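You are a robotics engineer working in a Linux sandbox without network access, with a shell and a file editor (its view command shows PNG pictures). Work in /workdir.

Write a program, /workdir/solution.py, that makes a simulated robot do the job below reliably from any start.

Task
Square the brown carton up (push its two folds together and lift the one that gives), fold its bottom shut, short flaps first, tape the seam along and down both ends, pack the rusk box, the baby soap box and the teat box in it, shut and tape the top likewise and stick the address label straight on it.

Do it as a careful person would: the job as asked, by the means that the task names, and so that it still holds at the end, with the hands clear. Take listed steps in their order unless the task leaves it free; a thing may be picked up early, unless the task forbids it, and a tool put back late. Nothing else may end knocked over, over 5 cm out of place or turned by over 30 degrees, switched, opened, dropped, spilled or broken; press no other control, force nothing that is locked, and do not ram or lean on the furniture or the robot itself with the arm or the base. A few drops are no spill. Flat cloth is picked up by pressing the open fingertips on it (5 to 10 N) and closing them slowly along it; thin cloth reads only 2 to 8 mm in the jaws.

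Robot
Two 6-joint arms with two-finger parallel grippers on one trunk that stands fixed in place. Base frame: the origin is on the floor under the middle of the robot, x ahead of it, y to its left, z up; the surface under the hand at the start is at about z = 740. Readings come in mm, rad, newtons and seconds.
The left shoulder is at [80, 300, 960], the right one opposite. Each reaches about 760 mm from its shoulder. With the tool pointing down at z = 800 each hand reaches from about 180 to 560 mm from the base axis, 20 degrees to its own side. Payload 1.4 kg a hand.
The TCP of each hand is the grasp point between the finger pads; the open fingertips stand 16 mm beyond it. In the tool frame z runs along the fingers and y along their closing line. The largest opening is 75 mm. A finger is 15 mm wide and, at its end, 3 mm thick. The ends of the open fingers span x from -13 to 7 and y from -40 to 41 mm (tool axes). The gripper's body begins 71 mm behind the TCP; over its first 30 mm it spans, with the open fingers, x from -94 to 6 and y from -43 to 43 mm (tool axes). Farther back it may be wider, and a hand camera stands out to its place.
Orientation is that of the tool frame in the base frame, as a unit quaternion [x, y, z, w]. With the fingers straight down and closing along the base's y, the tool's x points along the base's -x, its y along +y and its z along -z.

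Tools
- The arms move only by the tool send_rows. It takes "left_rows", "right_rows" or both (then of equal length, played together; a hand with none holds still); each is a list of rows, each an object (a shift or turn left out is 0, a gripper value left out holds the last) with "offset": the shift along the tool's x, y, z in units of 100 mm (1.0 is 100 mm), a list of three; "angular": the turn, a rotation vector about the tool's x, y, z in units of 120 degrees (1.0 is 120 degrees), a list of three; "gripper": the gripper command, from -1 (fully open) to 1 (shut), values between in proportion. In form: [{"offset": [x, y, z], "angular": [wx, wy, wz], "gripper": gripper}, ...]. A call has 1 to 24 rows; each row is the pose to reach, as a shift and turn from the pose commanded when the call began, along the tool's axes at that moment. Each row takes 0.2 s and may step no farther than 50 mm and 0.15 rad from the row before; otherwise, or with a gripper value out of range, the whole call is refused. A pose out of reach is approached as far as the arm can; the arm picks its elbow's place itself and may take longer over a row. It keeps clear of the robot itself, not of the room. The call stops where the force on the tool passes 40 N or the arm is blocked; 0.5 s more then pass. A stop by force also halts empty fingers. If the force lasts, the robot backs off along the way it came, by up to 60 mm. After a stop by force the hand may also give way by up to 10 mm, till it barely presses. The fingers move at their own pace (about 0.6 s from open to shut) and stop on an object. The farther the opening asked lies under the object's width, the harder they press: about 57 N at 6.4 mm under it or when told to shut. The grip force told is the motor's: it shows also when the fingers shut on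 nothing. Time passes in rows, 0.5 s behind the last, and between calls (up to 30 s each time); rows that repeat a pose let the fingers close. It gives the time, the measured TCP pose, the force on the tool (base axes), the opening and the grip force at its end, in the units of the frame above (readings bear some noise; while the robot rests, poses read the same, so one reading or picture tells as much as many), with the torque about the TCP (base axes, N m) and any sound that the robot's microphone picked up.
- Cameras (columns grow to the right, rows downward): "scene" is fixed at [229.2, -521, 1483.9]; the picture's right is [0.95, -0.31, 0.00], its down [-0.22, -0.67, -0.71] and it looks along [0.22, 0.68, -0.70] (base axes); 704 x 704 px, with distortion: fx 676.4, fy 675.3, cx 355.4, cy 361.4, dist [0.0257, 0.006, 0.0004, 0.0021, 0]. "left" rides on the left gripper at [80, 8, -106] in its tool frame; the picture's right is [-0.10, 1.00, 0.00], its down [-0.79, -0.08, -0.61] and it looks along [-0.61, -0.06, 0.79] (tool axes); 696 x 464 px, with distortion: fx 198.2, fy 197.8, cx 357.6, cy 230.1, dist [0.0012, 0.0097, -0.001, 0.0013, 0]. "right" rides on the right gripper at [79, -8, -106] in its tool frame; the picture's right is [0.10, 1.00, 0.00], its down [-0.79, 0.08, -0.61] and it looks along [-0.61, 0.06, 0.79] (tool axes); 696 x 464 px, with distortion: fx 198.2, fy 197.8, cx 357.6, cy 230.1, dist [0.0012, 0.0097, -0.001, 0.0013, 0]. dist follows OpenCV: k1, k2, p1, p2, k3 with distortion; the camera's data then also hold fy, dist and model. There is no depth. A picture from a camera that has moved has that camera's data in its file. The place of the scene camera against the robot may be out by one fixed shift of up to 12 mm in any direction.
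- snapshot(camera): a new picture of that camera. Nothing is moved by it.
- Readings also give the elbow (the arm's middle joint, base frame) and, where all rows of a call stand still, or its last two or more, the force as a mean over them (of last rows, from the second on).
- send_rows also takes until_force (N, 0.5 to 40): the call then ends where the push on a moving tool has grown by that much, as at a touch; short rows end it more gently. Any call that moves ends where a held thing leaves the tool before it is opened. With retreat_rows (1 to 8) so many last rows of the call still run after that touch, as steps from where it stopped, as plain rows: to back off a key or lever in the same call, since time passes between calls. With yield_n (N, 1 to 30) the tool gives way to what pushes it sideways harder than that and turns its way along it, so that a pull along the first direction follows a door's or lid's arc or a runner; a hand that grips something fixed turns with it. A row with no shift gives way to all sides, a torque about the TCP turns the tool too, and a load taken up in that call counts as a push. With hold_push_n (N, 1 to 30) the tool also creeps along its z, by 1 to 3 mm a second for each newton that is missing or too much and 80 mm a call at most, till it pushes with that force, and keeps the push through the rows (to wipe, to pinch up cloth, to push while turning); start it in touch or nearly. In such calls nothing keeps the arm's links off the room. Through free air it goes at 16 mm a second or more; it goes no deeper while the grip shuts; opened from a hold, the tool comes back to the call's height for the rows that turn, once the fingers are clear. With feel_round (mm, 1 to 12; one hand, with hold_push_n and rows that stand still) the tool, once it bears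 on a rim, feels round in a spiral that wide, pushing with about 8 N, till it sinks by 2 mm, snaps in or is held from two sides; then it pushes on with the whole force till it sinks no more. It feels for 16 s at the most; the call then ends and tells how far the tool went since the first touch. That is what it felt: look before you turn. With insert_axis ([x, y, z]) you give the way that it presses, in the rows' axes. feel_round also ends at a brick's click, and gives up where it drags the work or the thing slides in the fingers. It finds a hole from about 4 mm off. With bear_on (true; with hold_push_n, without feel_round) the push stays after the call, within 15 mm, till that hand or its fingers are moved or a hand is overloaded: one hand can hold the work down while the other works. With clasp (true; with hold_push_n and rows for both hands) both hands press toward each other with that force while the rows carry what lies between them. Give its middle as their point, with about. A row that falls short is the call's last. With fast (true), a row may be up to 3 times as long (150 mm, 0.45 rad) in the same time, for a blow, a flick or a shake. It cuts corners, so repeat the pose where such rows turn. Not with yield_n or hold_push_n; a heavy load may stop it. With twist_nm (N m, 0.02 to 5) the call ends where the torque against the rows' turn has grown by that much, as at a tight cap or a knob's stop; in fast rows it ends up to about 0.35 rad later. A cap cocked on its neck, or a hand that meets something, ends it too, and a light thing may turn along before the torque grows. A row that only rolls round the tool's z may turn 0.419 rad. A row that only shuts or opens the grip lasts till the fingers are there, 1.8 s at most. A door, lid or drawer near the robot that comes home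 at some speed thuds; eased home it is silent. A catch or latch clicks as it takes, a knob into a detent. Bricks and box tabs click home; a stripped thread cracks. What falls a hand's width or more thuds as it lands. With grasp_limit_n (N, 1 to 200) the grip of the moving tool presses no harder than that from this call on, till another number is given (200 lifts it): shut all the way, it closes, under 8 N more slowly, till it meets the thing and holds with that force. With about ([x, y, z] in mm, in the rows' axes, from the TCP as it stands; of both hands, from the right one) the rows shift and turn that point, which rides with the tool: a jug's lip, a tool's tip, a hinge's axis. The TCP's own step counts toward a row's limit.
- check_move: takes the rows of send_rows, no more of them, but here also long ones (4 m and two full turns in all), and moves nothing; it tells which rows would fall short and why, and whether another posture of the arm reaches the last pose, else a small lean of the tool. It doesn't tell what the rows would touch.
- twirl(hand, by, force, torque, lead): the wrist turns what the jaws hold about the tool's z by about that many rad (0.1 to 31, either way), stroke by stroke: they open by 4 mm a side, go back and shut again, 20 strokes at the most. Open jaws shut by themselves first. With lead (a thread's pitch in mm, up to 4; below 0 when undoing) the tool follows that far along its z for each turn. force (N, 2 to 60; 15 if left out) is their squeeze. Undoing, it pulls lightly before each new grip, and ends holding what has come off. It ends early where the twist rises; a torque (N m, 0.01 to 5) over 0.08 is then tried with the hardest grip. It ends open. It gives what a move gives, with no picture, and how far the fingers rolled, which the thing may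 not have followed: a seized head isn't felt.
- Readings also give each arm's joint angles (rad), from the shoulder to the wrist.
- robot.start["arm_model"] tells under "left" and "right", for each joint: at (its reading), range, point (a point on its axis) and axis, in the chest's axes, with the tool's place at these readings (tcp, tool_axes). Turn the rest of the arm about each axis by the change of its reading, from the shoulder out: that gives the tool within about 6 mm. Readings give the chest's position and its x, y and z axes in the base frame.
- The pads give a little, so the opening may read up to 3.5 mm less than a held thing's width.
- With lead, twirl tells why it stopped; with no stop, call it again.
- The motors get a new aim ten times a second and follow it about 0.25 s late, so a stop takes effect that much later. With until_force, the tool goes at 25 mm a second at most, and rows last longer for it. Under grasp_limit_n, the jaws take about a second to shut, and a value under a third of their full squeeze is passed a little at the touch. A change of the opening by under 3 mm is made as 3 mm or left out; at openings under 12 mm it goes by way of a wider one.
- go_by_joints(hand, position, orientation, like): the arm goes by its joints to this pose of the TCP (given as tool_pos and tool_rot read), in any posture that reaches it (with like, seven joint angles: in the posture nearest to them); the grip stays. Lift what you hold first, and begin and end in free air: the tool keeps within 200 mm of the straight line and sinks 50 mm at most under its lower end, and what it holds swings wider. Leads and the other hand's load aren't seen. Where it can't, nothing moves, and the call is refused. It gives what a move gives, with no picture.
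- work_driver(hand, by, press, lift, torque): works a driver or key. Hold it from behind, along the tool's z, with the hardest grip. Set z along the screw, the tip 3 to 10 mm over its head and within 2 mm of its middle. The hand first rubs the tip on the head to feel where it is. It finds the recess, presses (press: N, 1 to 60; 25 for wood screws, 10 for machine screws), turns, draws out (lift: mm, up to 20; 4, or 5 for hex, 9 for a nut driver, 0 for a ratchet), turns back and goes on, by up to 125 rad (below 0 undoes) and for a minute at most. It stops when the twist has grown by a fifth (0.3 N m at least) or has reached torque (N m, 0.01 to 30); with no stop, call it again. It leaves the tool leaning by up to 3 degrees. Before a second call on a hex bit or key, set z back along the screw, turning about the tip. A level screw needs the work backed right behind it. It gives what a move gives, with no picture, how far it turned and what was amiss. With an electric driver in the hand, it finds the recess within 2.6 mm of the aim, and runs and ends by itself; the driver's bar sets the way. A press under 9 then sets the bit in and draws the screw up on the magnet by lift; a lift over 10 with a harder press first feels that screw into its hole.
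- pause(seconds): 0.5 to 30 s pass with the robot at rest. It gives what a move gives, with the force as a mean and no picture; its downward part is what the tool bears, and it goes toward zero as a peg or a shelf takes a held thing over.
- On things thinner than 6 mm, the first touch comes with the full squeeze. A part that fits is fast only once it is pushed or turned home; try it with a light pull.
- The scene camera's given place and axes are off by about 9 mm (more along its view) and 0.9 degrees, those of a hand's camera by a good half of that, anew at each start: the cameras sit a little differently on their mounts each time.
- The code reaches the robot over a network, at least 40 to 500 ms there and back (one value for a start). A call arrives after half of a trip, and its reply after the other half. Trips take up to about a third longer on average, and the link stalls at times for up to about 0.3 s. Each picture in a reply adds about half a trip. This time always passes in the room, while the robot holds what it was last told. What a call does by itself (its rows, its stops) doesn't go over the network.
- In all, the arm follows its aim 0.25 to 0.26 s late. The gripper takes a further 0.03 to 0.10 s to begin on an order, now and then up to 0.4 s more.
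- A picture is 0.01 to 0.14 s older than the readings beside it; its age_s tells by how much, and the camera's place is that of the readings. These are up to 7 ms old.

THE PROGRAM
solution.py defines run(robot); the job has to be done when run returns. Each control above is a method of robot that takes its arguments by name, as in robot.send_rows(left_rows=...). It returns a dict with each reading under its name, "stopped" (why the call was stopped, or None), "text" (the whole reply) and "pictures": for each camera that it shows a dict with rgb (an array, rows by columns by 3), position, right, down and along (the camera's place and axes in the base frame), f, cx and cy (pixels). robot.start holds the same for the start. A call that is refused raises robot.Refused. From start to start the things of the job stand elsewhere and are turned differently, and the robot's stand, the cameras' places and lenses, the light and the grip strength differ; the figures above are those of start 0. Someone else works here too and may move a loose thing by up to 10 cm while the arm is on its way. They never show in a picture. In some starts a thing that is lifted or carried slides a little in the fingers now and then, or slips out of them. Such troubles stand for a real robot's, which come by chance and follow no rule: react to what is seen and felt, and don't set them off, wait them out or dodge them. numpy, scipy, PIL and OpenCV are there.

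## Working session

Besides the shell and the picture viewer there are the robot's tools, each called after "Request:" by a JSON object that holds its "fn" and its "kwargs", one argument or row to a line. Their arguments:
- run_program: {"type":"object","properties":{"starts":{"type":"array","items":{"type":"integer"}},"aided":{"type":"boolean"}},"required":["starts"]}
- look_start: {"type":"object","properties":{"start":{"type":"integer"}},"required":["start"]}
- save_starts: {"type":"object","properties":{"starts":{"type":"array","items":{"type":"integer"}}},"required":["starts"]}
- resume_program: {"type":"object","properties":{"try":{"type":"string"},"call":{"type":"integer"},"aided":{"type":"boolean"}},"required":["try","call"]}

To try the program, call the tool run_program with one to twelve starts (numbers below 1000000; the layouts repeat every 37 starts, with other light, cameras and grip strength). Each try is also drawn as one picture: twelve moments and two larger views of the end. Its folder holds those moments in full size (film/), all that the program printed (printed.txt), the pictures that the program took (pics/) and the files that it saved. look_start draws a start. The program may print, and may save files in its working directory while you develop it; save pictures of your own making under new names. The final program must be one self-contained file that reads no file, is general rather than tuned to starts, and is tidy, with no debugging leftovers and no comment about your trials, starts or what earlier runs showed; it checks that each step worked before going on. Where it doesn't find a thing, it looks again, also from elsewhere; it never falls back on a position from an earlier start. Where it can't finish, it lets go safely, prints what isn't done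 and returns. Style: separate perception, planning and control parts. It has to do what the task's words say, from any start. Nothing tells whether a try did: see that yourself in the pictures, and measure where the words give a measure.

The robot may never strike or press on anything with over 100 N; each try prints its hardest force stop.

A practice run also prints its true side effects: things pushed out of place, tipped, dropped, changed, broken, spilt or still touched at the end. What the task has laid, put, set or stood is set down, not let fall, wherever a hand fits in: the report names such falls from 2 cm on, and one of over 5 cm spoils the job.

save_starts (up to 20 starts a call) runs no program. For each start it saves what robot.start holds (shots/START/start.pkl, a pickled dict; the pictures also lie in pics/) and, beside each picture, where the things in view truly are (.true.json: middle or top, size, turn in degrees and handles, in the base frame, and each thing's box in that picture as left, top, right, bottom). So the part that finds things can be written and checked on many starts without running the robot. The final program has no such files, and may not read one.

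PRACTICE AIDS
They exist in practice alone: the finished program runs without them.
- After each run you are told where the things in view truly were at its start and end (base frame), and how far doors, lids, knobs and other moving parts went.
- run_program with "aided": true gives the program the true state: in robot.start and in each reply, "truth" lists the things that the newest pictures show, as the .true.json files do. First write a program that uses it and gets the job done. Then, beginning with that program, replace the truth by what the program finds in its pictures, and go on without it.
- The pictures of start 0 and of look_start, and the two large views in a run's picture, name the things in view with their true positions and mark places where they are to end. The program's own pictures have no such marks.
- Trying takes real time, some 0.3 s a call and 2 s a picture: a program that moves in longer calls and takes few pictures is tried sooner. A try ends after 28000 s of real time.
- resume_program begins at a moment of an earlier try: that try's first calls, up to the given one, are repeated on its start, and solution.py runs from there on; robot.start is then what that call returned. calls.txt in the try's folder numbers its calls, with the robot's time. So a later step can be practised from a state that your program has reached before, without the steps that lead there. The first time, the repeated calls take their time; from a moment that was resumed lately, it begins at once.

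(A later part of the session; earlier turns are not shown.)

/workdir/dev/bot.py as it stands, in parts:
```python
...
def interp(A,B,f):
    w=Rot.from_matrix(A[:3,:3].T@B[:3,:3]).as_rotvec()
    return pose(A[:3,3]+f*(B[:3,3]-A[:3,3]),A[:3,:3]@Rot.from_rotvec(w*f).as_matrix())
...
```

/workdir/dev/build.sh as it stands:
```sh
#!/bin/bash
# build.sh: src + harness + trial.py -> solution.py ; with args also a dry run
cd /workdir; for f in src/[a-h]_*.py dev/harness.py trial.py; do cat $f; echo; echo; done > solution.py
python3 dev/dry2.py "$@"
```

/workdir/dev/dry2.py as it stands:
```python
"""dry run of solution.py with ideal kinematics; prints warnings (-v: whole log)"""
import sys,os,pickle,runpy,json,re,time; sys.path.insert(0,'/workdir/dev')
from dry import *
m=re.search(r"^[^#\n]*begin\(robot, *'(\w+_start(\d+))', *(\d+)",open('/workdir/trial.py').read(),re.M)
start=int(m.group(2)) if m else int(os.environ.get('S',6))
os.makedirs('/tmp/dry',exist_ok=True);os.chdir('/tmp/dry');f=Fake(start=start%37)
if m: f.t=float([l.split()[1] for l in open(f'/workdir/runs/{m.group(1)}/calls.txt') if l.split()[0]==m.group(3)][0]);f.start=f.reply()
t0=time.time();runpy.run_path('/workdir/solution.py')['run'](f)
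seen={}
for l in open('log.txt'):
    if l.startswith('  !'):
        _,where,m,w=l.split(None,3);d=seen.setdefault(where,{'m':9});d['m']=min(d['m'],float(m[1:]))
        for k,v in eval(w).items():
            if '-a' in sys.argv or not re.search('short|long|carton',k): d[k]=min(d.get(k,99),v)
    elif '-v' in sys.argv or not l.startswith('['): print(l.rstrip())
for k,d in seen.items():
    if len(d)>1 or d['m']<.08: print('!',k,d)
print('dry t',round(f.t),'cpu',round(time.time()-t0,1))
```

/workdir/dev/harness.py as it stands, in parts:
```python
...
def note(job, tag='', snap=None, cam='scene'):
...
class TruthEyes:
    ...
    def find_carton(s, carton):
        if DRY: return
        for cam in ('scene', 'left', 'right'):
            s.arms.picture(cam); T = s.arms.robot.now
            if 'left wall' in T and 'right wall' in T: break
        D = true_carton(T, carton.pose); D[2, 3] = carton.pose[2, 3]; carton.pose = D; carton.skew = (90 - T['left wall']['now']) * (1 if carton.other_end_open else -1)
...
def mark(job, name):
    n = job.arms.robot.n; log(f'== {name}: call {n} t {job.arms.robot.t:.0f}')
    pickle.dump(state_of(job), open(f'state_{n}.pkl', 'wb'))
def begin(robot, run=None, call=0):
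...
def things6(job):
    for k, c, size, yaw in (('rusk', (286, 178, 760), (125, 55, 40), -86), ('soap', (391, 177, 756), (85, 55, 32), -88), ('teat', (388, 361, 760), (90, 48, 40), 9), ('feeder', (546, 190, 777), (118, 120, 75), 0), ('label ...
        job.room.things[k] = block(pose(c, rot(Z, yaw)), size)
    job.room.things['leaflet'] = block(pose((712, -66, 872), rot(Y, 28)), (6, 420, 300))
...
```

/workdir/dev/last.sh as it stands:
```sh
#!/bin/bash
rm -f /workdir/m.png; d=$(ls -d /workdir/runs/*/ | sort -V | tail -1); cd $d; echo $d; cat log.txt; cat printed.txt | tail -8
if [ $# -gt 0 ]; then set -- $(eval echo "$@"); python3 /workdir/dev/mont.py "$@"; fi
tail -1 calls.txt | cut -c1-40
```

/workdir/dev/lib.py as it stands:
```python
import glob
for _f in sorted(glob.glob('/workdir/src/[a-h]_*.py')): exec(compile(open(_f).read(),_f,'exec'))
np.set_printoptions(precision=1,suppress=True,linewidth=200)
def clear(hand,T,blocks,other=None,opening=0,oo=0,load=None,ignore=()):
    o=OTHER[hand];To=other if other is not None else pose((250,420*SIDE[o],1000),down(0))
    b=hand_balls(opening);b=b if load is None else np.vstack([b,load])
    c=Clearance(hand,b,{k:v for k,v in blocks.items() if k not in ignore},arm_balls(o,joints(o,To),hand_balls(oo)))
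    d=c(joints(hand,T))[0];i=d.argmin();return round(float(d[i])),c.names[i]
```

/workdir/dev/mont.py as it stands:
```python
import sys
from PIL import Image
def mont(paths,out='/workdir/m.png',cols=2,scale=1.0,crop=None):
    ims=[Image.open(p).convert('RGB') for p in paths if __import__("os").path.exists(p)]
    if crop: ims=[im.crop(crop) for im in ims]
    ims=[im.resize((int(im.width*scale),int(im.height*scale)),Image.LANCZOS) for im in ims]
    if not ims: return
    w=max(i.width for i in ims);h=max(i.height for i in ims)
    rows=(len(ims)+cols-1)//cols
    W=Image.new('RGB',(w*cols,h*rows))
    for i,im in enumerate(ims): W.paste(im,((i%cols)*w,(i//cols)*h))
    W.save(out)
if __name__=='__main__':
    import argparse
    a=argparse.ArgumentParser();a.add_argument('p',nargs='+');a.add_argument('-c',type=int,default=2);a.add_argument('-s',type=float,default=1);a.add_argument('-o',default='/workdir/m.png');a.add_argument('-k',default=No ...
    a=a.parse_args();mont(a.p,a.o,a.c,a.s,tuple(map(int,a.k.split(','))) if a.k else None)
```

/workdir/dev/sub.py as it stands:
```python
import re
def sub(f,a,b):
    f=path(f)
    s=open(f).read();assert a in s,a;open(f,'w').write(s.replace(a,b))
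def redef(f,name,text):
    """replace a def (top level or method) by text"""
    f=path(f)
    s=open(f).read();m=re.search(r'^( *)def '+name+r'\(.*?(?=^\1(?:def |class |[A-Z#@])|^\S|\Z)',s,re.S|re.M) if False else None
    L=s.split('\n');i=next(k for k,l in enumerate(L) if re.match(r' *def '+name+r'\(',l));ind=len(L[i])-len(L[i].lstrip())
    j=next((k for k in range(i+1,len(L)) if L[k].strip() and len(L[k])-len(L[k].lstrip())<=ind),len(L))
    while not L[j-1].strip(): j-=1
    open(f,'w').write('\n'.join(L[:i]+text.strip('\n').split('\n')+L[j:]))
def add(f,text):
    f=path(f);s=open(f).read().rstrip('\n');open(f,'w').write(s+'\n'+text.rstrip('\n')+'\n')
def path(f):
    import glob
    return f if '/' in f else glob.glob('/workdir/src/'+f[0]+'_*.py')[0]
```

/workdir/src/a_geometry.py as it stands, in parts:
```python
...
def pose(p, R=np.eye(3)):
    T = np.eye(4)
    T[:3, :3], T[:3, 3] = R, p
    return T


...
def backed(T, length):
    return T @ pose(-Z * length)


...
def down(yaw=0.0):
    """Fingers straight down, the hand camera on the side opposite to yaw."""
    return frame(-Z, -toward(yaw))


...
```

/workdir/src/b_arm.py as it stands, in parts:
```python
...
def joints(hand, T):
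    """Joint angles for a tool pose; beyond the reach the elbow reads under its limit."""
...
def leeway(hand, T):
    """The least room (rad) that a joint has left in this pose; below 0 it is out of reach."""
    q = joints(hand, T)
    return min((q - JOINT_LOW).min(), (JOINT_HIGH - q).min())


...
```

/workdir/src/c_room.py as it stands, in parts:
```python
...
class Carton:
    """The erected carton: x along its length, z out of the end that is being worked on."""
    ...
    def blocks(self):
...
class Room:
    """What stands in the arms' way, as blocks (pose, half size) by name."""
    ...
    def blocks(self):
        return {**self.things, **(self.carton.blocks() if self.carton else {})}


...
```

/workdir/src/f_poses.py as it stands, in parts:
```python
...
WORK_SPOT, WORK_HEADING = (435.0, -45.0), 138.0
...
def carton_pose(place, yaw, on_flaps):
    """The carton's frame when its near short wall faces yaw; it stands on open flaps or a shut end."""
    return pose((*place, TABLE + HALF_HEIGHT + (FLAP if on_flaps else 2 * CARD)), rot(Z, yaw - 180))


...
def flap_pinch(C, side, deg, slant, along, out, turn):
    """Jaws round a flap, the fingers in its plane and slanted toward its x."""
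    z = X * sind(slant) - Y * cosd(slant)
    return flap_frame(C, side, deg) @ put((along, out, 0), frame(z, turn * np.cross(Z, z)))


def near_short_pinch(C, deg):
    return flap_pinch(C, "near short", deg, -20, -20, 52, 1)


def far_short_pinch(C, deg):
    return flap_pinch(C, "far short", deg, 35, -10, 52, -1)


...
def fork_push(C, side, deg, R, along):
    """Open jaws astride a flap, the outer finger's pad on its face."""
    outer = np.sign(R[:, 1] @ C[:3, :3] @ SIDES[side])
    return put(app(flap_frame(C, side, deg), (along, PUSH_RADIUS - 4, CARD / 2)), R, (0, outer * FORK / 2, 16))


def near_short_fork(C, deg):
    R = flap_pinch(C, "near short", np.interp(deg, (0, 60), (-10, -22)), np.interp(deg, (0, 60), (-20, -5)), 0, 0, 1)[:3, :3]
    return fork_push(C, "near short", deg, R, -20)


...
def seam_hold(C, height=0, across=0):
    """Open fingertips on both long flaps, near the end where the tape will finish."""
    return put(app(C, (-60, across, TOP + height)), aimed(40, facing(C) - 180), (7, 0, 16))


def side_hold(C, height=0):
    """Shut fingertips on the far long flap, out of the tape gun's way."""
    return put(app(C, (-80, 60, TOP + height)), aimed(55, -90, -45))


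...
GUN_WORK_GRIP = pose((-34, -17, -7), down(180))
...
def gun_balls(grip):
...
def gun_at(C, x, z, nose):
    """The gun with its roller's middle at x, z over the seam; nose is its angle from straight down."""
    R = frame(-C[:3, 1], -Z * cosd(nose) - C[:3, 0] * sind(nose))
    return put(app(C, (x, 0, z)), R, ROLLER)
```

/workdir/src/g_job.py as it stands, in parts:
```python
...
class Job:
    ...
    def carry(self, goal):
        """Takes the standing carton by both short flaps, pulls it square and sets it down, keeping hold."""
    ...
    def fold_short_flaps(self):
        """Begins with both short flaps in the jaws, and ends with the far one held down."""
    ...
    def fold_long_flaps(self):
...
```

```bash
cd /workdir; python3 - <<'E'
import sys; sys.path.insert(0,'/workdir/dev')
from sub import *
redef('f','near_short_fork','''
def near_short_fork(C, deg):
    return fork_push(C, "near short", deg, near_short_pinch(C, np.interp(deg, (0, 60), (-10, -25)))[:3, :3], 0)
''')
sub('f','deg, -20, -20, 52, 1','deg, -20, 0, 52, 1');sub('f','deg, 35, -10, 52, -1','deg, 28, -10, 52, -1')
E
cat > trial.py <<'E'
def trial(robot):
    job = begin(robot, '028_start6', 80); arms = job.arms; things6(job)
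    job.room.carton = Carton(carton_pose((368, -35), 88, True), True); job.room.carton.flaps['far long'] = -15
    job.eyes.find_carton(job.room.carton); note(job, 'start')
    job.carry(carton_pose(WORK_SPOT, WORK_HEADING, True)); mark(job, 'carried')
    job.fold_short_flaps(); mark(job, 'short')
    job.fold_long_flaps(); mark(job, 'long')
E
dev/build.sh
```

```text
== carried: call 88 t 149
== short: call 120 t 197
== long: call 147 t 242
! fold_long_flaps:644 {'m': 0.88, 'l:other arm': 3}
dry t 242 cpu 1.0
```

Request:
{"fn": "resume_program", "kwargs": {
  "try": "028_start6",
  "call": 80,
  "aided": true
}}

```text
start 6: the program ran to its end; ended at 243 s after 59 calls; force stops 0; side effects: carton is still touched; carton front bottom is still touched; picture: runs/053_start6/film.png
truly, at the start (base frame, mm): brown carton middle [386.0, -45.0, 742.0], turned -90.0 degrees; rusk box middle [286.0, 178.0, 760.0], turned -86.0 degrees; brown carton inside top [341.0, -45.0, 818.0], turned -90.0 degrees; baby soap box middle [391.0, 177.0, 756.0], turned -88.0 degrees; teat box middle [388.0, 361.0, 760.0], turned -171.0 degrees; address label middle [520.0, 190.0, 815.0], turned -90.0 degrees; brown carton left bottom flap middle [301.0, -10.0, 748.0], turned to 0.0 degrees (shut 90.0, open 0.0); brown carton front bottom flap middle [297.0, -45.0, 742.0], turned to 0.0 degrees (shut 90.0, open 0.0); brown carton left wall middle [386.0, -10.0, 748.0], turned to 2.0 degrees (shut 90.0, open 0.0); brown carton back bottom flap middle [297.0, -195.0, 751.0], turned to 0.0 degrees (shut 90.0, open 0.0); brown carton back wall middle [386.0, -195.0, 751.0], turned to 178.0 degrees (shut 90.0, open 0.0); brown carton left top flap middle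 [471.0, -10.0, 748.0], turned to 0.0 degrees (shut 90.0, open 0.0); brown carton right bottom flap middle [301.0, -230.0, 744.0], turned to -0.0 degrees (shut 90.0, open 0.0); brown carton front top flap middle [475.0, -45.0, 742.0], turned to 0.0 degrees (shut 90.0, open 0.0); brown carton right wall middle [386.0, -230.0, 744.0], turned to 2.0 degrees (shut 90.0, open 0.0); label feeder middle [546.0, 190.0, 777.0], turned -90.0 degrees
truly, at the end (base frame, mm): brown carton middle [477.0, -23.0, 872.0], turned -14.0 degrees; rusk box middle [286.0, 178.0, 760.0], turned -86.0 degrees; baby soap box middle [391.0, 190.0, 756.0], turned -84.0 degrees; teat box middle [388.0, 361.0, 760.0], turned -171.0 degrees; brown carton front bottom flap middle [481.0, -11.0, 959.0], turned to 14.9 degrees (shut 90.0, open 0.0); brown carton left bottom flap middle [424.0, 72.0, 917.0], turned to 88.2 degrees (shut 90.0, open 0.0); brown carton right bottom flap middle [566.0, 34.0, 919.0], turned to 84.6 degrees (shut 90.0, open 0.0); brown carton left wall middle [386.0, 79.0, 869.0], turned to 91.3 degrees (shut 90.0, open 0.0); brown carton back bottom flap middle [506.0, 105.0, 946.0], turned to 41.6 degrees (shut 90.0, open 0.0); brown carton front top flap middle [476.0, -27.0, 783.0], turned to -1.2 degrees (shut 90.0, open 0.0); brown carton right wall middle [603.0, 24.0, 869.0], turned to 91.3 degrees (shut 90.0, open 0.0); brown carton back wall middle [512.0, 126.0, 866.0], turned to 88.7 degrees (shut 90.0, open 0.0); brown carton left top flap middle [386.0, 76.0, 784.0], turned to 1.0 degrees (shut 90.0, open 0.0); brown carton right top flap middle [602.0, 21.0, 784.0], turned to -0.0 degrees (shut 90.0, open 0.0); brown carton back top flap middle [510.0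, 121.0, 778.0], turned to 3.6 degrees (shut 90.0, open 0.0); label feeder middle [546.0, 190.0, 777.0], turned -90.0 degrees
truly, parts that move: brown carton left bottom flap turns from 90 (shut) to 0 (open) degrees: 0 at the start, -9.3 to 160.4 on the way, 88.2 at the end; brown carton front bottom flap turns from 90 (shut) to 0 (open) degrees: 0 at the start, 0 to 21 on the way, 14.9 at the end; brown carton left wall turns from 90 (shut) to 0 (open) degrees: 2 at the start, 2 to 91.4 on the way, 91.3 at the end; brown carton back bottom flap turns from 90 (shut) to 0 (open) degrees: 0 at the start, -14.6 to 75.3 on the way, 41.6 at the end; brown carton back wall turns from 90 (shut) to 0 (open) degrees: 178 at the start, 88.6 to 178 on the way, 88.7 at the end; brown carton left top flap turns from 90 (shut) to 0 (open) degrees: 0 at the start, 0 to 1.1 on the way, 1 at the end; brown carton right bottom flap turns from 90 (shut) to 0 (open) degrees: -0 at the start, -0 to 100.9 on the way, 84.6 at the end; brown carton front top flap turns from 90 (shut) to 0 (open) degrees: 0 at the start, -9.4 to 1.3 on the way, -1.2 at the end
```

```bash
cd /workdir; dev/last.sh near_short.png far_short.png A58.png near_long.png land.png held.png -c 3 -s 1 -k 280,130,620,480
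```

```text
/workdir/runs/053_start6/
[132] start bb=-15 lw=81 d[0,0,0] 0.0deg t90
[147] pinched Re[1,4,1]F[1,-1,-2] w2.6 w2.6 bb=-15 lw=81 d[1,1,0] 0.0deg t90
[152] carried Le[-2,-4,1]F[1,1,-2] Re[3,5,3]F[0,-1,-1] bb=-15 lb=-9 lw=88 rb=9 d[0,0,0] 1.0deg t90
== carried: call 89 t 152
[157] near short 16 miss 4 Le[-14,10,-4]F[4,-2,-2] Re[10,0,5]F[-2,0,-1] bb=-15 lb=10 lw=89 rb=10 d[1,1,0] -1.0deg t90
[159] near short 32 miss 2 Le[-15,11,-4]F[5,-3,-4] Re[11,-1,5]F[-2,1,-1] bb=-15 lb=26 lw=90 rb=10 d[3,2,0] -1.0deg t90
[160] near short 48 miss 2 Le[-9,7,-4]F[3,-2,-2] Re[10,0,5]F[-2,1,-1] bb=-15 lb=50 lw=90 rb=10 d[3,2,0] -1.0deg t90
[162] near short 64 miss 1 Le[-5,4,-1]F[3,-2,-3] Re[8,2,4]F[-1,0,-1] bb=-15 lb=66 lw=90 rb=10 d[3,2,0] -1.0deg t90
[163] near short 80 miss 2 Le[-2,1,2]F[2,-1,-4] Re[6,3,4]F[-1,0,-1] bb=-15 lb=85 lw=90 rb=10 d[3,2,0] -1.0deg t90
[171] near short 100 miss 2 Le[7,-12,6]F[-1,2,-2] Re[2,5,2]F[0,-1,-1] bb=-15 lb=102 lw=90 rb=9 d[1,5,0] -2.0deg t90
[174] near short 130 miss 7 Le[7,-6,3]F[-1,1,0] Re[-4,8,0]F[1,-2,-1] bb=-15 lb=137 lw=90 rb=9 d[-1,4,0] -2.0deg t90
[176] near short 163 miss 4 Le[12,-9,4]F[-2,1,-3] Re[-8,11,-1]F[3,-3,-1] bb=-15 lb=160 lw=90 rb=9 d[-1,4,0] -2.0deg t90
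[188] pinched Re[-2,5,-1]F[1,-2,0] w2.6 w2.6 lb=88 lw=89 rb=11 d[10,2,1] 0.0deg t90
[193] far short 20 miss 4 Le[-3,1,-7]F[-1,2,2] Re[18,-9,5]F[-5,4,-1] lb=88 lw=87 rb=16 d[6,-1,0] -1.0deg t90
[194] far short 36 miss 2 Le[-3,1,-6]F[2,0,1] Re[19,-9,5]F[-4,4,-2] lb=88 lw=87 rb=36 d[6,-1,0] -1.0deg t90
[196] far short 54 miss 3 Le[-4,0,-5]F[3,-1,0] Re[21,-7,7]F[-4,4,-4] lb=88 lw=87 rb=54 d[5,-1,0] -1.0deg t90
[198] far short 72 miss 5 Le[-3,0,-3]F[2,-1,0] Re[27,-6,12]F[-4,5,-8] lb=88 lw=88 rb=72 d[5,-1,0] -1.0deg t90
[202] far short 90 miss 13 Re[4,4,2]F[-1,0,-1] lb=88 lw=87 rb=100 d[5,-2,0] -1.0deg t90
== short: call 118 t 202
[206] A58 Le[0,-3,2]F[-5,3,1] Re[4,2,2]F[-1,0,-1] bb=57 lb=88 lw=87 rb=101 d[8,-4,2] 0.0deg t89
[212] A72 Le[0,-3,3]F[-3,1,0] bb=71 lb=88 lw=87 rb=89 d[8,-3,2] 0.0deg t89
[217] near long 15 miss 3 Le[3,8,-1]F[-5,-2,0] Re[-9,-6,-3]F[2,2,-1] bb=72 fb=10 lb=88 lw=88 rb=89 d[6,1,0] 1.0deg t90
[220] near long 30 miss 6 Le[5,16,-1]F[-4,-5,0] Re[-16,-14,-11]F[4,5,0] bb=73 fb=10 lb=88 lw=87 rb=89 d[4,11,0] 3.0deg t90
[223] near long 44 miss 8 Le[7,24,-2]F[-6,-8,0] Re[-21,-20,-17]F[5,7,-1] bb=73 fb=10 lb=88 lw=87 rb=89 d[0,29,0] 8.0deg t90
[226] near long 58 miss 7 Le[8,32,-2]F[-6,-11,0] Re[-18,-27,-19]F[5,10,-3] bb=74 fb=11 lb=88 lw=87 rb=89 d[-6,53,0] 17.0deg t90
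[229] near long 73 miss 7 Le[8,40,-3]F[-7,-14,0] Re[-4,-30,-9]F[3,12,-7] bb=75 fb=14 ft=-5 lb=88 lw=87 rb=89 d[-15,77,0] 24.0deg t90
[232] near long 88 miss 9 Le[7,44,-4]F[-4,-15,0] Re[-3,-43,-6]F[3,16,-12] bb=75 bt=3 fb=21 ft=-9 lb=88 lw=87 rb=89 d[-21,86,0] 26.0deg t90
[239] A free Re[1,-22,-4]F[1,9,-5] bb=42 fb=15 lb=88 lw=91 rb=85 d[-21,112,2] 28.0deg t92
Traceback (most recent call last):
  File "solution.py", line 754, in run
  File "solution.py", line 764, in trial
  File "solution.py", line 641, in fold_long_flaps
  File "solution.py", line 428, in travel
  File "solution.py", line 390, in play
<run_path>.Trouble: stopped in row 15 (left hand): the arm was blocked (arm near the other arm); the commanded pose is now the measured one

139 242.6 s send_rows
```

View /workdir/m.png

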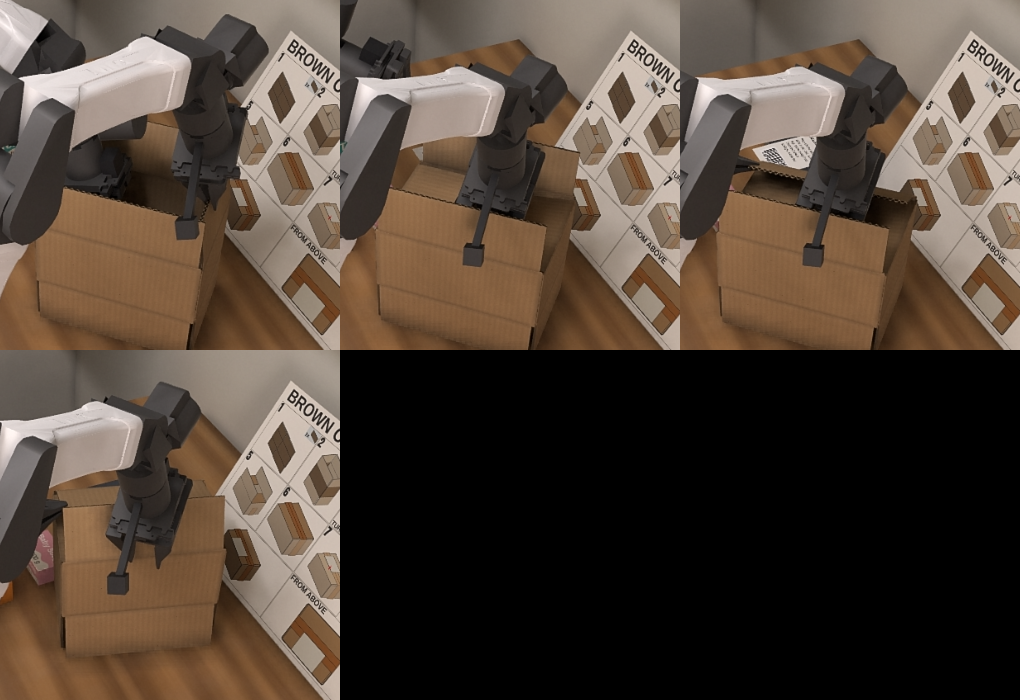

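```bash
cd /workdir; cat > /tmp/s.py <<'E'
import sys; sys.path.insert(0,'/workdir/dev')
from lib import *
exec(open('/workdir/dev/harness.py').read().split('def things6')[1].split('def run')[0].join(['def things6','']))
class J: pass
for on in (True,False):
  C=carton_pose(WORK_SPOT,138,on);j=J();j.room=room=Room();things6(j);room.carton=Carton(C,on);room.carton.flaps.update({'near short':90,'far short':90,'far long':42})
  for side,sg in (('near long',1),('far long',-1)):
    res=[]
    for slant in (55,62,72,80,88):
      for turn in (1,-1):
       for along in (88,94):
        m=[];c=[]
        for deg in (0,20,40,60,78):
            room.carton.flaps[side]=deg
            T=flap_pinch(C,side,deg,sg*slant,-sg*along,56,turn);m.append(min(leeway(LEFT,T),leeway(LEFT,backed(T,50))))
            c.append(clear(LEFT,T,room.blocks(),pose((380,-430,920),down(0)),3,ignore=(side,)))
        res.append((round(float(min(m)),2),slant,turn,along,min(c)))
    print(on,side,[r for r in res if r[0]>0]);room.carton.flaps['near long']=0
E
python3 /tmp/s.py
```

```text
True near long [(0.39, 55, -1, 88, (-2, 'far long')), (0.38, 55, -1, 94, (0, 'far long')), (0.23, 62, -1, 88, (3, 'far long')), (0.22, 62, -1, 94, (7, 'carton'))]
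True far long [(0.41, 55, 1, 88, (0, 'near long')), (0.4, 55, 1, 94, (0, 'near long')), (0.25, 62, 1, 88, (4, 'near long')), (0.24, 62, 1, 94, (7, 'carton'))]
False near long [(0.1, 55, -1, 88, (-2, 'far long')), (0.09, 55, -1, 94, (0, 'far long'))]
False far long [(0.13, 55, 1, 88, (-1, 'stand')), (0.11, 55, 1, 94, (-5, 'stand'))]
```

```bash
cd /workdir; cat > dev/lab.py <<'E'
from lib import *
exec(open('/workdir/dev/harness.py').read().split('def things6')[1].split('def run')[0].join(['def things6','']))
def scene(on,spot=None,psi=None,**flaps):
    class J: pass
    C=carton_pose(spot or WORK_SPOT,psi or WORK_HEADING,on);j=J();j.room=room=Room();things6(j);room.carton=Carton(C,on)
    room.carton.flaps.update({k.replace('_',' '):v for k,v in flaps.items()});return C,room
def qd(h,T): return np.degrees(joints(h,T)).round().astype(int).tolist()
PARK=pose((380,-430,920),down(0))
E
cat > /tmp/s.py <<'E'
import sys; sys.path.insert(0,'/workdir/dev')
from lab import *
for on in (True,False):
  C,room=scene(on,near_short=90,far_short=90,far_long=42)
  for side,sg,turn in (('near long',1,-1),('far long',-1,1)):
    for slant in (62,72):
        print(on,side,slant)
        for deg,b in ((0,45),(0,0),(42,45),(60,0),(76,0)):
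            room.carton.flaps[side]=deg
            T=backed(flap_pinch(C,side,deg,sg*slant,-sg*90,56,turn),b)
            print('  ',deg,b,qd(LEFT,T),round(leeway(LEFT,T),2),clear(LEFT,T,room.blocks(),PARK,3,ignore=(side,)))
    room.carton.flaps['near long']=0
E
python3 /tmp/s.py
```

```text
True near long 62
   0 45 [61, -17, 134, 2, 107, 9] 0.72 (71, 'stand')
   0 0 [58, -6, 131, -5, 104, 8] 0.77 (50, 'carton')
   42 45 [30, -14, 146, -18, 60, 33] 0.5 (43, 'far long')
   60 0 [27, 8, 146, -46, 52, 52] 0.51 (7, 'far long')
   76 0 [24, 22, 148, -71, 45, 71] 0.3 (5, 'far long')
True near long 72
   0 45 [63, -20, 147, -18, 110, 7] 0.49 (45, 'stand')
   0 0 [60, -8, 142, -25, 107, 6] 0.58 (50, 'carton')
   42 45 [34, -16, 157, -37, 70, 39] 0.31 (50, 'far long')
   60 0 [31, 8, 153, -62, 63, 57] 0.38 (17, 'far long')
   76 0 [27, 23, 154, -82, 58, 74] 0.1 (7, 'carton')
True far long 62
   0 45 [25, -18, 135, 2, 75, -8] 0.71 (74, 'carton')
   0 0 [28, -7, 132, -6, 77, -7] 0.76 (50, 'carton')
   42 45 [57, -14, 146, -18, 122, -32] 0.51 (55, 'carton')
   60 0 [59, 8, 145, -45, 130, -51] 0.52 (6, 'near long')
   76 0 [62, 23, 147, -70, 137, -70] 0.31 (6, 'near long')
True far long 72
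   0 45 [24, -21, 147, -18, 73, -6] 0.48 (67, 'carton')
   0 0 [27, -9, 142, -25, 75, -5] 0.57 (50, 'carton')
   42 45 [53, -15, 157, -37, 112, -38] 0.32 (50, 'carton')
   60 0 [55, 9, 153, -62, 119, -56] 0.39 (22, 'carton')
   76 0 [59, 23, 154, -82, 124, -74] 0.11 (7, 'carton')
False near long 62
   0 45 [61, -10, 146, -17, 107, 9] 0.51 (25, 'stand')
   0 0 [58, 2, 141, -24, 104, 8] 0.6 (50, 'carton')
   42 45 [30, 0, 155, -41, 60, 33] 0.35 (43, 'far long')
   60 0 [27, 26, 149, -67, 52, 52] 0.37 (7, 'far long')
   76 0 [24, 42, 146, -89, 45, 71] -0.02 (5, 'far long')
False near long 72
   0 45 [63, -7, 157, -41, 110, 7] 0.31 (25, 'stand')
   0 0 [60, 5, 150, -46, 107, 6] 0.44 (50, 'carton')
   42 45 [34, 6, 164, -66, 70, 39] 0.18 (38, 'stand')
   60 0 [31, 31, 155, -85, 63, 57] 0.05 (17, 'far long')
   76 0 [27, 46, 151, -102, 58, 74] -0.25 (7, 'carton')
False far long 62
   0 45 [25, -11, 146, -17, 75, -8] 0.5 (74, 'carton')
   0 0 [28, 2, 141, -24, 77, -7] 0.59 (50, 'carton')
   42 45 [57, 0, 154, -40, 122, -32] 0.36 (55, 'carton')
   60 0 [59, 26, 148, -66, 130, -51] 0.39 (6, 'near long')
   76 0 [62, 42, 145, -88, 137, -70] -0.0 (-6, 'stand')
False far long 72
   0 45 [24, -8, 158, -41, 73, -6] 0.3 (67, 'carton')
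   0 0 [27, 5, 150, -47, 75, -5] 0.43 (50, 'carton')
   42 45 [53, 6, 164, -66, 112, -38] 0.19 (50, 'carton')
   60 0 [55, 31, 154, -85, 119, -56] 0.06 (15, 'stand')
   76 0 [59, 46, 151, -101, 124, -74] -0.23 (-8, 'stand')
```

```bash
cd /workdir; grep -A32 '^def trial\|^def run' runs/039*/solution.py | cut -c1-260 | tail -34; grep -A30 '^def trial\|^def run' runs/038*/solution.py | cut -c1-260 | tail -22; cut -c1-200 runs/039*/log.txt | head -20
```

```text
def run(robot):
    logto();b=Bot(robot);restore(b,'038_start6')
    C=pose((327,-53.5,866.5),rot(Z,-89));u=C[:3,1];t=-C[:3,0]
    b.held['right']=np.c_[app(inv(GRIP),gun_balls()[:,:3]),gun_balls()[:,3]]
    E=np.array([-1,0,11.])
    def g(x,z,beta,F=(0,0,0)): return guncmd(app(C,(x,0,z))+E,beta,u,np.array(F,float))
    b.go('right',g(40,66,10,2*t-7*Z),step=8);gunlog(b,'top');clog(b)
    b.go('left',[hold(C,30,0,30),hold(C,60,0,90)],step=8);clog(b,'left off','s0')
    b.go('left',hold(C,200,0,90),step=25);swing(b,{'left':pose((350,540,880),rot(X,-35)@rot(Y,-20)@down(-50))});b.snap('left','l0')
    b.go('right',g(-40,66,-20,2*t-7*Z),step=8);gunlog(b,'top2');clog(b)
    b.go('right',g(-105,66,-55,2*t-7*Z),step=8);gunlog(b,'end');clog(b,'','s1')
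    b.go('right',[g(-116,65,-58,1*t-5*Z),g(-124,58,-60,-3*Z),g(-125.5,45,-60,-t-2*Z)],step=4);gunlog(b,'corner');clog(b,'','s2');b.snap('left','l1')
    b.go('right',g(-125.5,5,-60,-t-2*Z),step=4);gunlog(b,'down');clog(b,'','s3');b.snap('left','l2')
    for be in (-45,-30,-15): b.go('right',g(-130,0,be,-2*Z),step=4,turn=.06);gunlog(b,f'cut{be}');clog(b)
    b.snap('left','l3')
def run(robot):
    logto();b=Bot(robot);restore(b,'037_start6')
    C=pose((327,-53.5,866.5),rot(Z,-89));u=C[:3,1];t=-C[:3,0]
    b.held['right']=np.c_[app(inv(GRIP),gun_balls()[:,:3]),gun_balls()[:,3]]
    E=np.array([-1,-5,13.])
    def g(x,z,beta,F=(0,0,0)): return guncmd(app(C,(x,0,z))+E,beta,u,np.array(F,float))
    b.go('right',g(125.5,8,20),step=6);gunlog(b,'touch');clog(b)
    b.go('right',g(125.5,8,20,5*t),step=3);gunlog(b,'press');clog(b,'','s0');b.pause(1)
    b.go('right',g(125.5,30,20,5*t+2*Z),step=4);gunlog(b,'up1');clog(b,'','s1')
    b.go('right',g(125.5,52,20,5*t+2*Z),step=4);gunlog(b,'up2');clog(b,'','s2')
    b.go('right',[g(122,63,15,3*t-3*Z),g(113,66,10,2*t-6*Z),g(95,66,5,2*t-6*Z)],step=4);gunlog(b,'over');clog(b,'','s3');b.snap('left','l0')
[297] top roller [323.3 -88.6 942.7] nose [ -0.9  10.6 -56.3] axis [-57.3  -2.3   0.4] F [ 1.1 -3.5 -1.6] tq [ 3.9  0.9 -2.8] true-read [ 5.8 -4.1 -9.5] [ 5.  -2.3 -9.7] ['heard: rip', 'stops so far: 
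[297]  Le[  9 -17  17] Re[ 1  0 10] bb=88 fb=90 ft=-4 lb=90 lt=1 lw=88 rt=-1 [250, -52, 866] y-89 t90
[301] left off Le[ 1 -2  1] Re[ 1  1 10] bb=88 fb=90 ft=-4 lb=90 lw=88 rb=90 rt=-1 [250, -52, 866] y-89 t90
[313] top2 roller [324.1   1.5 941.7] nose [  0.9 -16.5 -54.9] axis [-57.2  -2.6  -0.2] F [ 0.5 -5.  -1.2] tq [ 0.5  0.1 -0.1] true-read [ 5.2 -4.1 -7.2] [ 5.5 -2.3 -9.1] ['heard: rip, rip, rip, rip',
[313]  Le[ 4 -2 -2] Re[-2 -1  1] bb=88 fb=90 ft=-4 lb=90 lt=1 lw=88 rb=90 [250, -52, 866] y-89 t90
[319] end roller [327.3  76.4 928.5] nose [  2.5 -42.2 -38.6] axis [-57.2  -2.9  -0.6] F [-1.2 -3.4 -2.2] tq [0.3 0.9 0.3] true-read [ 4.7 -3.6 -8.3] [  4.3  -2.1 -10. ] ['heard: rip, rip', 'stops so 
[319]  Le[ 4 -2 -2] Re[-2  0  1] bb=88 fb=90 ft=-4 lb=90 lt=1 lw=88 rb=90 [251, -52, 866] y-89 t90
[322] corner roller [321.9  74.6 920.7] nose [  0.7 -48.5 -30.5] axis [-57.3  -0.9   0.1] F [ 0.2 -3.6 -2.2] tq [-1.6  1.  -6.8] true-read [ 5.3 -4.  -7.5] [  4.6  -3.3 -10.1] ['stops so far: 1, the h
[322]  Le[ 4 -2 -2] Re[-1  1  0] bb=88 fb=90 ft=-4 lb=90 lt=1 lw=88 rb=90 [250, -56, 866] y-88 t90
[327] down roller [321.8  74.1 880.1] nose [  0.7 -48.7 -30.2] axis [-57.3  -0.8  -0. ] F [ 0.  -1.6 -1.1] tq [-0.2  1.  -5.2] true-read [ 5.6 -4.3 -7.3] [  4.8  -3.8 -10.2] ['stops so far: 1, the har
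[327]  Le[ 4 -2 -2] Re[-2  1 -1] bb=88 fb=90 ft=-4 lt=1 lw=88 rb=90 [250, -57, 866] y-88 t90
[331] cut-45 roller [323.4  80.6 873.8] nose [  1.  -39.7 -41.3] axis [-57.3  -1.2  -0.2] F [ 0.3  7.6 -5.5] tq [ 2.4  0.1 -1.1] true-read [ 3.5 -3.5 -9. ] [  2.3  -1.7 -11.7] ['stops so far: 1, the h
[331]  Le[ 4 -2 -2] Re[-1  1 -5] bb=88 fb=90 ft=-4 lt=1 lw=88 rb=90 [250, -58, 866] y-88 t90
[334] cut-30 roller [322.3  79.3 875.2] nose [  0.4 -27.9 -50. ] axis [-57.3  -1.    0.1] F [ 1.3  9.1 -6. ] tq [-1.  -0.2 -3.1] true-read [ 4.  -3.  -9.2] [  2.9  -1.4 -10.8] ['stops so far: 1, the h
[334]  Le[ 4 -2 -2] Re[-1  0 -4] bb=88 fb=90 ft=-4 lt=1 lw=88 rb=90 [250, -58, 866] y-88 t90
[338] cut-15 roller [321.8  78.9 876.4] nose [  0.2 -14.6 -55.4] axis [-57.3  -1.3   0.2] F [ 1.7  6.6 -3.5] tq [-2.5  0.4 -2.8] true-read [ 4.5 -2.4 -8.7] [  3.2  -0.7 -10. ] ['heard: snap', 'stops s
[338]  Le[ 4 -2 -2] Re[-2  2 -4] bb=88 fb=90 ft=-4 lt=1 lw=88 rb=90 [251, -74, 866] y-88 t90
```

```bash
cd /workdir; cat > /tmp/s.py <<'E'
import sys; sys.path.insert(0,'/workdir/dev')
from lab import *
WAY=[(150,8,20),(125.5,8,20),(125.5,52,20),(113,66,10),(40,66,10),(-40,66,-20),(-105,66,-55),(-124,58,-60),(-125.5,5,-60),(-130,0,-15),(-160,0,-15)]
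for on,spot,psi in ((True,(435,-45),138),(False,(435,-45),138),(False,(465,-72),138),(False,(480,-70),132)):
  C,room=scene(on,spot,psi,near_short=90,far_short=90,far_long=90,near_long=90);del room.things['gun'];print(on,spot,psi)
  print(' roll',[round(leeway(LEFT,flap_pinch(C,s,72,sg*62,-sg*90,56,t)),2) for s,sg,t in (('near long',1,-1),('far long',-1,1))],clear(LEFT,flap_pinch(C,'far long',72,-62,90,56,1),room.things),'pinch',round(leeway(RIGHT,far_short_pinch(C,10)),2),round(leeway(LEFT,near_short_pinch(C,-10)),2),'hold',round(leeway(LEFT,seam_hold(C)),2),round(leeway(LEFT,side_hold(C)),2))
  for i,w in enumerate(WAY):
    T=gun_at(C,*w)@GUN_WORK_GRIP;L=seam_hold(C) if i<5 else side_hold(C)
    print('  ',w,qd(RIGHT,T),round(leeway(RIGHT,T),2),clear(RIGHT,T,room.things,L,30,66 if i<5 else 0,gun_balls(GUN_WORK_GRIP)))
E
python3 /tmp/s.py
```

```text
True (435, -45) 138
 roll [np.float64(0.41), np.float64(0.43)] (55, 'stand') pinch 0.68 0.32 hold 1.17 0.63
   (150, 8, 20) [-4, 32, 98, -41, 38, 20] 0.62 (62, 'leaflet')
   (125.5, 8, 20) [-2, 29, 104, -43, 40, 20] 0.66 (78, 'leaflet')
   (125.5, 52, 20) [-2, 25, 99, -34, 40, 20] 0.66 (99, 'leaflet')
   (113, 66, 10) [2, 15, 105, -30, 44, 10] 0.73 (117, 'stand')
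   (40, 66, 10) [10, 5, 117, -32, 52, 10] 0.87 (69, 'other arm')
   (-40, 66, -20) [43, -12, 131, -29, 85, -20] 0.76 (36, 'other arm')
   (-105, 66, -55) [77, 4, 133, -47, 119, -55] 0.72 (28, 'other arm')
   (-124, 58, -60) [82, 10, 132, -52, 124, -60] 0.63 (19, 'other arm')
   (-125.5, 5, -60) [82, 20, 136, -66, 124, -60] 0.39 (34, 'other arm')
   (-130, 0, -15) [57, -5, 141, -46, 99, -15] 0.59 (24, 'other arm')
   (-160, 0, -15) [63, -3, 140, -47, 105, -15] 0.62 (31, 'other arm')
False (435, -45) 138
 roll [np.float64(0.08), np.float64(0.1)] (1, 'stand') pinch 0.94 0.41 hold 1.04 0.63
   (150, 8, 20) [-4, 41, 103, -53, 38, 20] 0.61 (30, 'leaflet')
   (125.5, 8, 20) [-2, 37, 109, -56, 40, 20] 0.56 (46, 'leaflet')
   (125.5, 52, 20) [-2, 32, 106, -48, 40, 20] 0.66 (67, 'leaflet')
   (113, 66, 10) [2, 21, 114, -45, 44, 10] 0.73 (97, 'leaflet')
   (40, 66, 10) [10, 12, 127, -49, 52, 10] 0.69 (69, 'other arm')
   (-40, 66, -20) [43, -4, 142, -48, 85, -20] 0.57 (36, 'other arm')
   (-105, 66, -55) [77, 16, 140, -65, 119, -55] 0.4 (28, 'other arm')
   (-124, 58, -60) [82, 23, 137, -70, 124, -60] 0.32 (31, 'other arm')
   (-125.5, 5, -60) [82, 35, 137, -82, 124, -60] 0.1 (1, 'stand')
   (-130, 0, -15) [57, 9, 148, -67, 99, -15] 0.36 (24, 'other arm')
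   (-160, 0, -15) [63, 10, 147, -67, 105, -15] 0.37 (31, 'other arm')
False (465, -72) 138
 roll [np.float64(0.19), np.float64(0.21)] (26, 'stand') pinch 0.9 0.42 hold 1.24 0.65
   (150, 8, 20) [-7, 46, 92, -48, 35, 20] 0.57 (3, 'leaflet')
   (125.5, 8, 20) [-6, 43, 99, -51, 36, 20] 0.6 (20, 'leaflet')
   (125.5, 52, 20) [-6, 37, 96, -44, 36, 20] 0.6 (40, 'leaflet')
   (113, 66, 10) [-2, 27, 105, -42, 40, 10] 0.67 (70, 'leaflet')
   (40, 66, 10) [5, 17, 120, -47, 47, 10] 0.71 (69, 'other arm')
   (-40, 66, -20) [35, -3, 141, -48, 77, -20] 0.59 (36, 'other arm')
   (-105, 66, -55) [71, 13, 144, -67, 113, -55] 0.38 (28, 'other arm')
   (-124, 58, -60) [76, 20, 142, -72, 118, -60] 0.28 (36, 'other arm')
   (-125.5, 5, -60) [76, 33, 142, -85, 118, -60] 0.05 (1, 'stand')
   (-130, 0, -15) [49, 8, 149, -67, 91, -15] 0.36 (24, 'other arm')
   (-160, 0, -15) [55, 9, 149, -67, 97, -15] 0.36 (31, 'other arm')
False (480, -70) 132
 roll [np.float64(0.34), np.float64(0.15)] (43, 'stand') pinch 0.89 0.59 hold 1.3 0.64
   (150, 8, 20) [-8, 44, 97, -51, 40, 20] 0.65 (7, 'leaflet')
   (125.5, 8, 20) [-6, 40, 103, -53, 42, 20] 0.6 (21, 'leaflet')
   (125.5, 52, 20) [-6, 35, 101, -45, 42, 20] 0.7 (42, 'leaflet')
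   (113, 66, 10) [-2, 25, 108, -44, 46, 10] 0.77 (71, 'leaflet')
   (40, 66, 10) [6, 16, 121, -47, 54, 10] 0.71 (69, 'other arm')
   (-40, 66, -20) [37, 1, 137, -48, 85, -20] 0.66 (37, 'other arm')
   (-105, 66, -55) [69, 19, 134, -64, 117, -55] 0.43 (28, 'other arm')
   (-124, 58, -60) [73, 26, 131, -67, 121, -60] 0.36 (31, 'other arm')
   (-125.5, 5, -60) [74, 37, 132, -79, 122, -60] 0.16 (3, 'stand')
   (-130, 0, -15) [50, 13, 142, -66, 98, -15] 0.39 (24, 'other arm')
   (-160, 0, -15) [56, 14, 141, -65, 104, -15] 0.39 (30, 'other arm')
```

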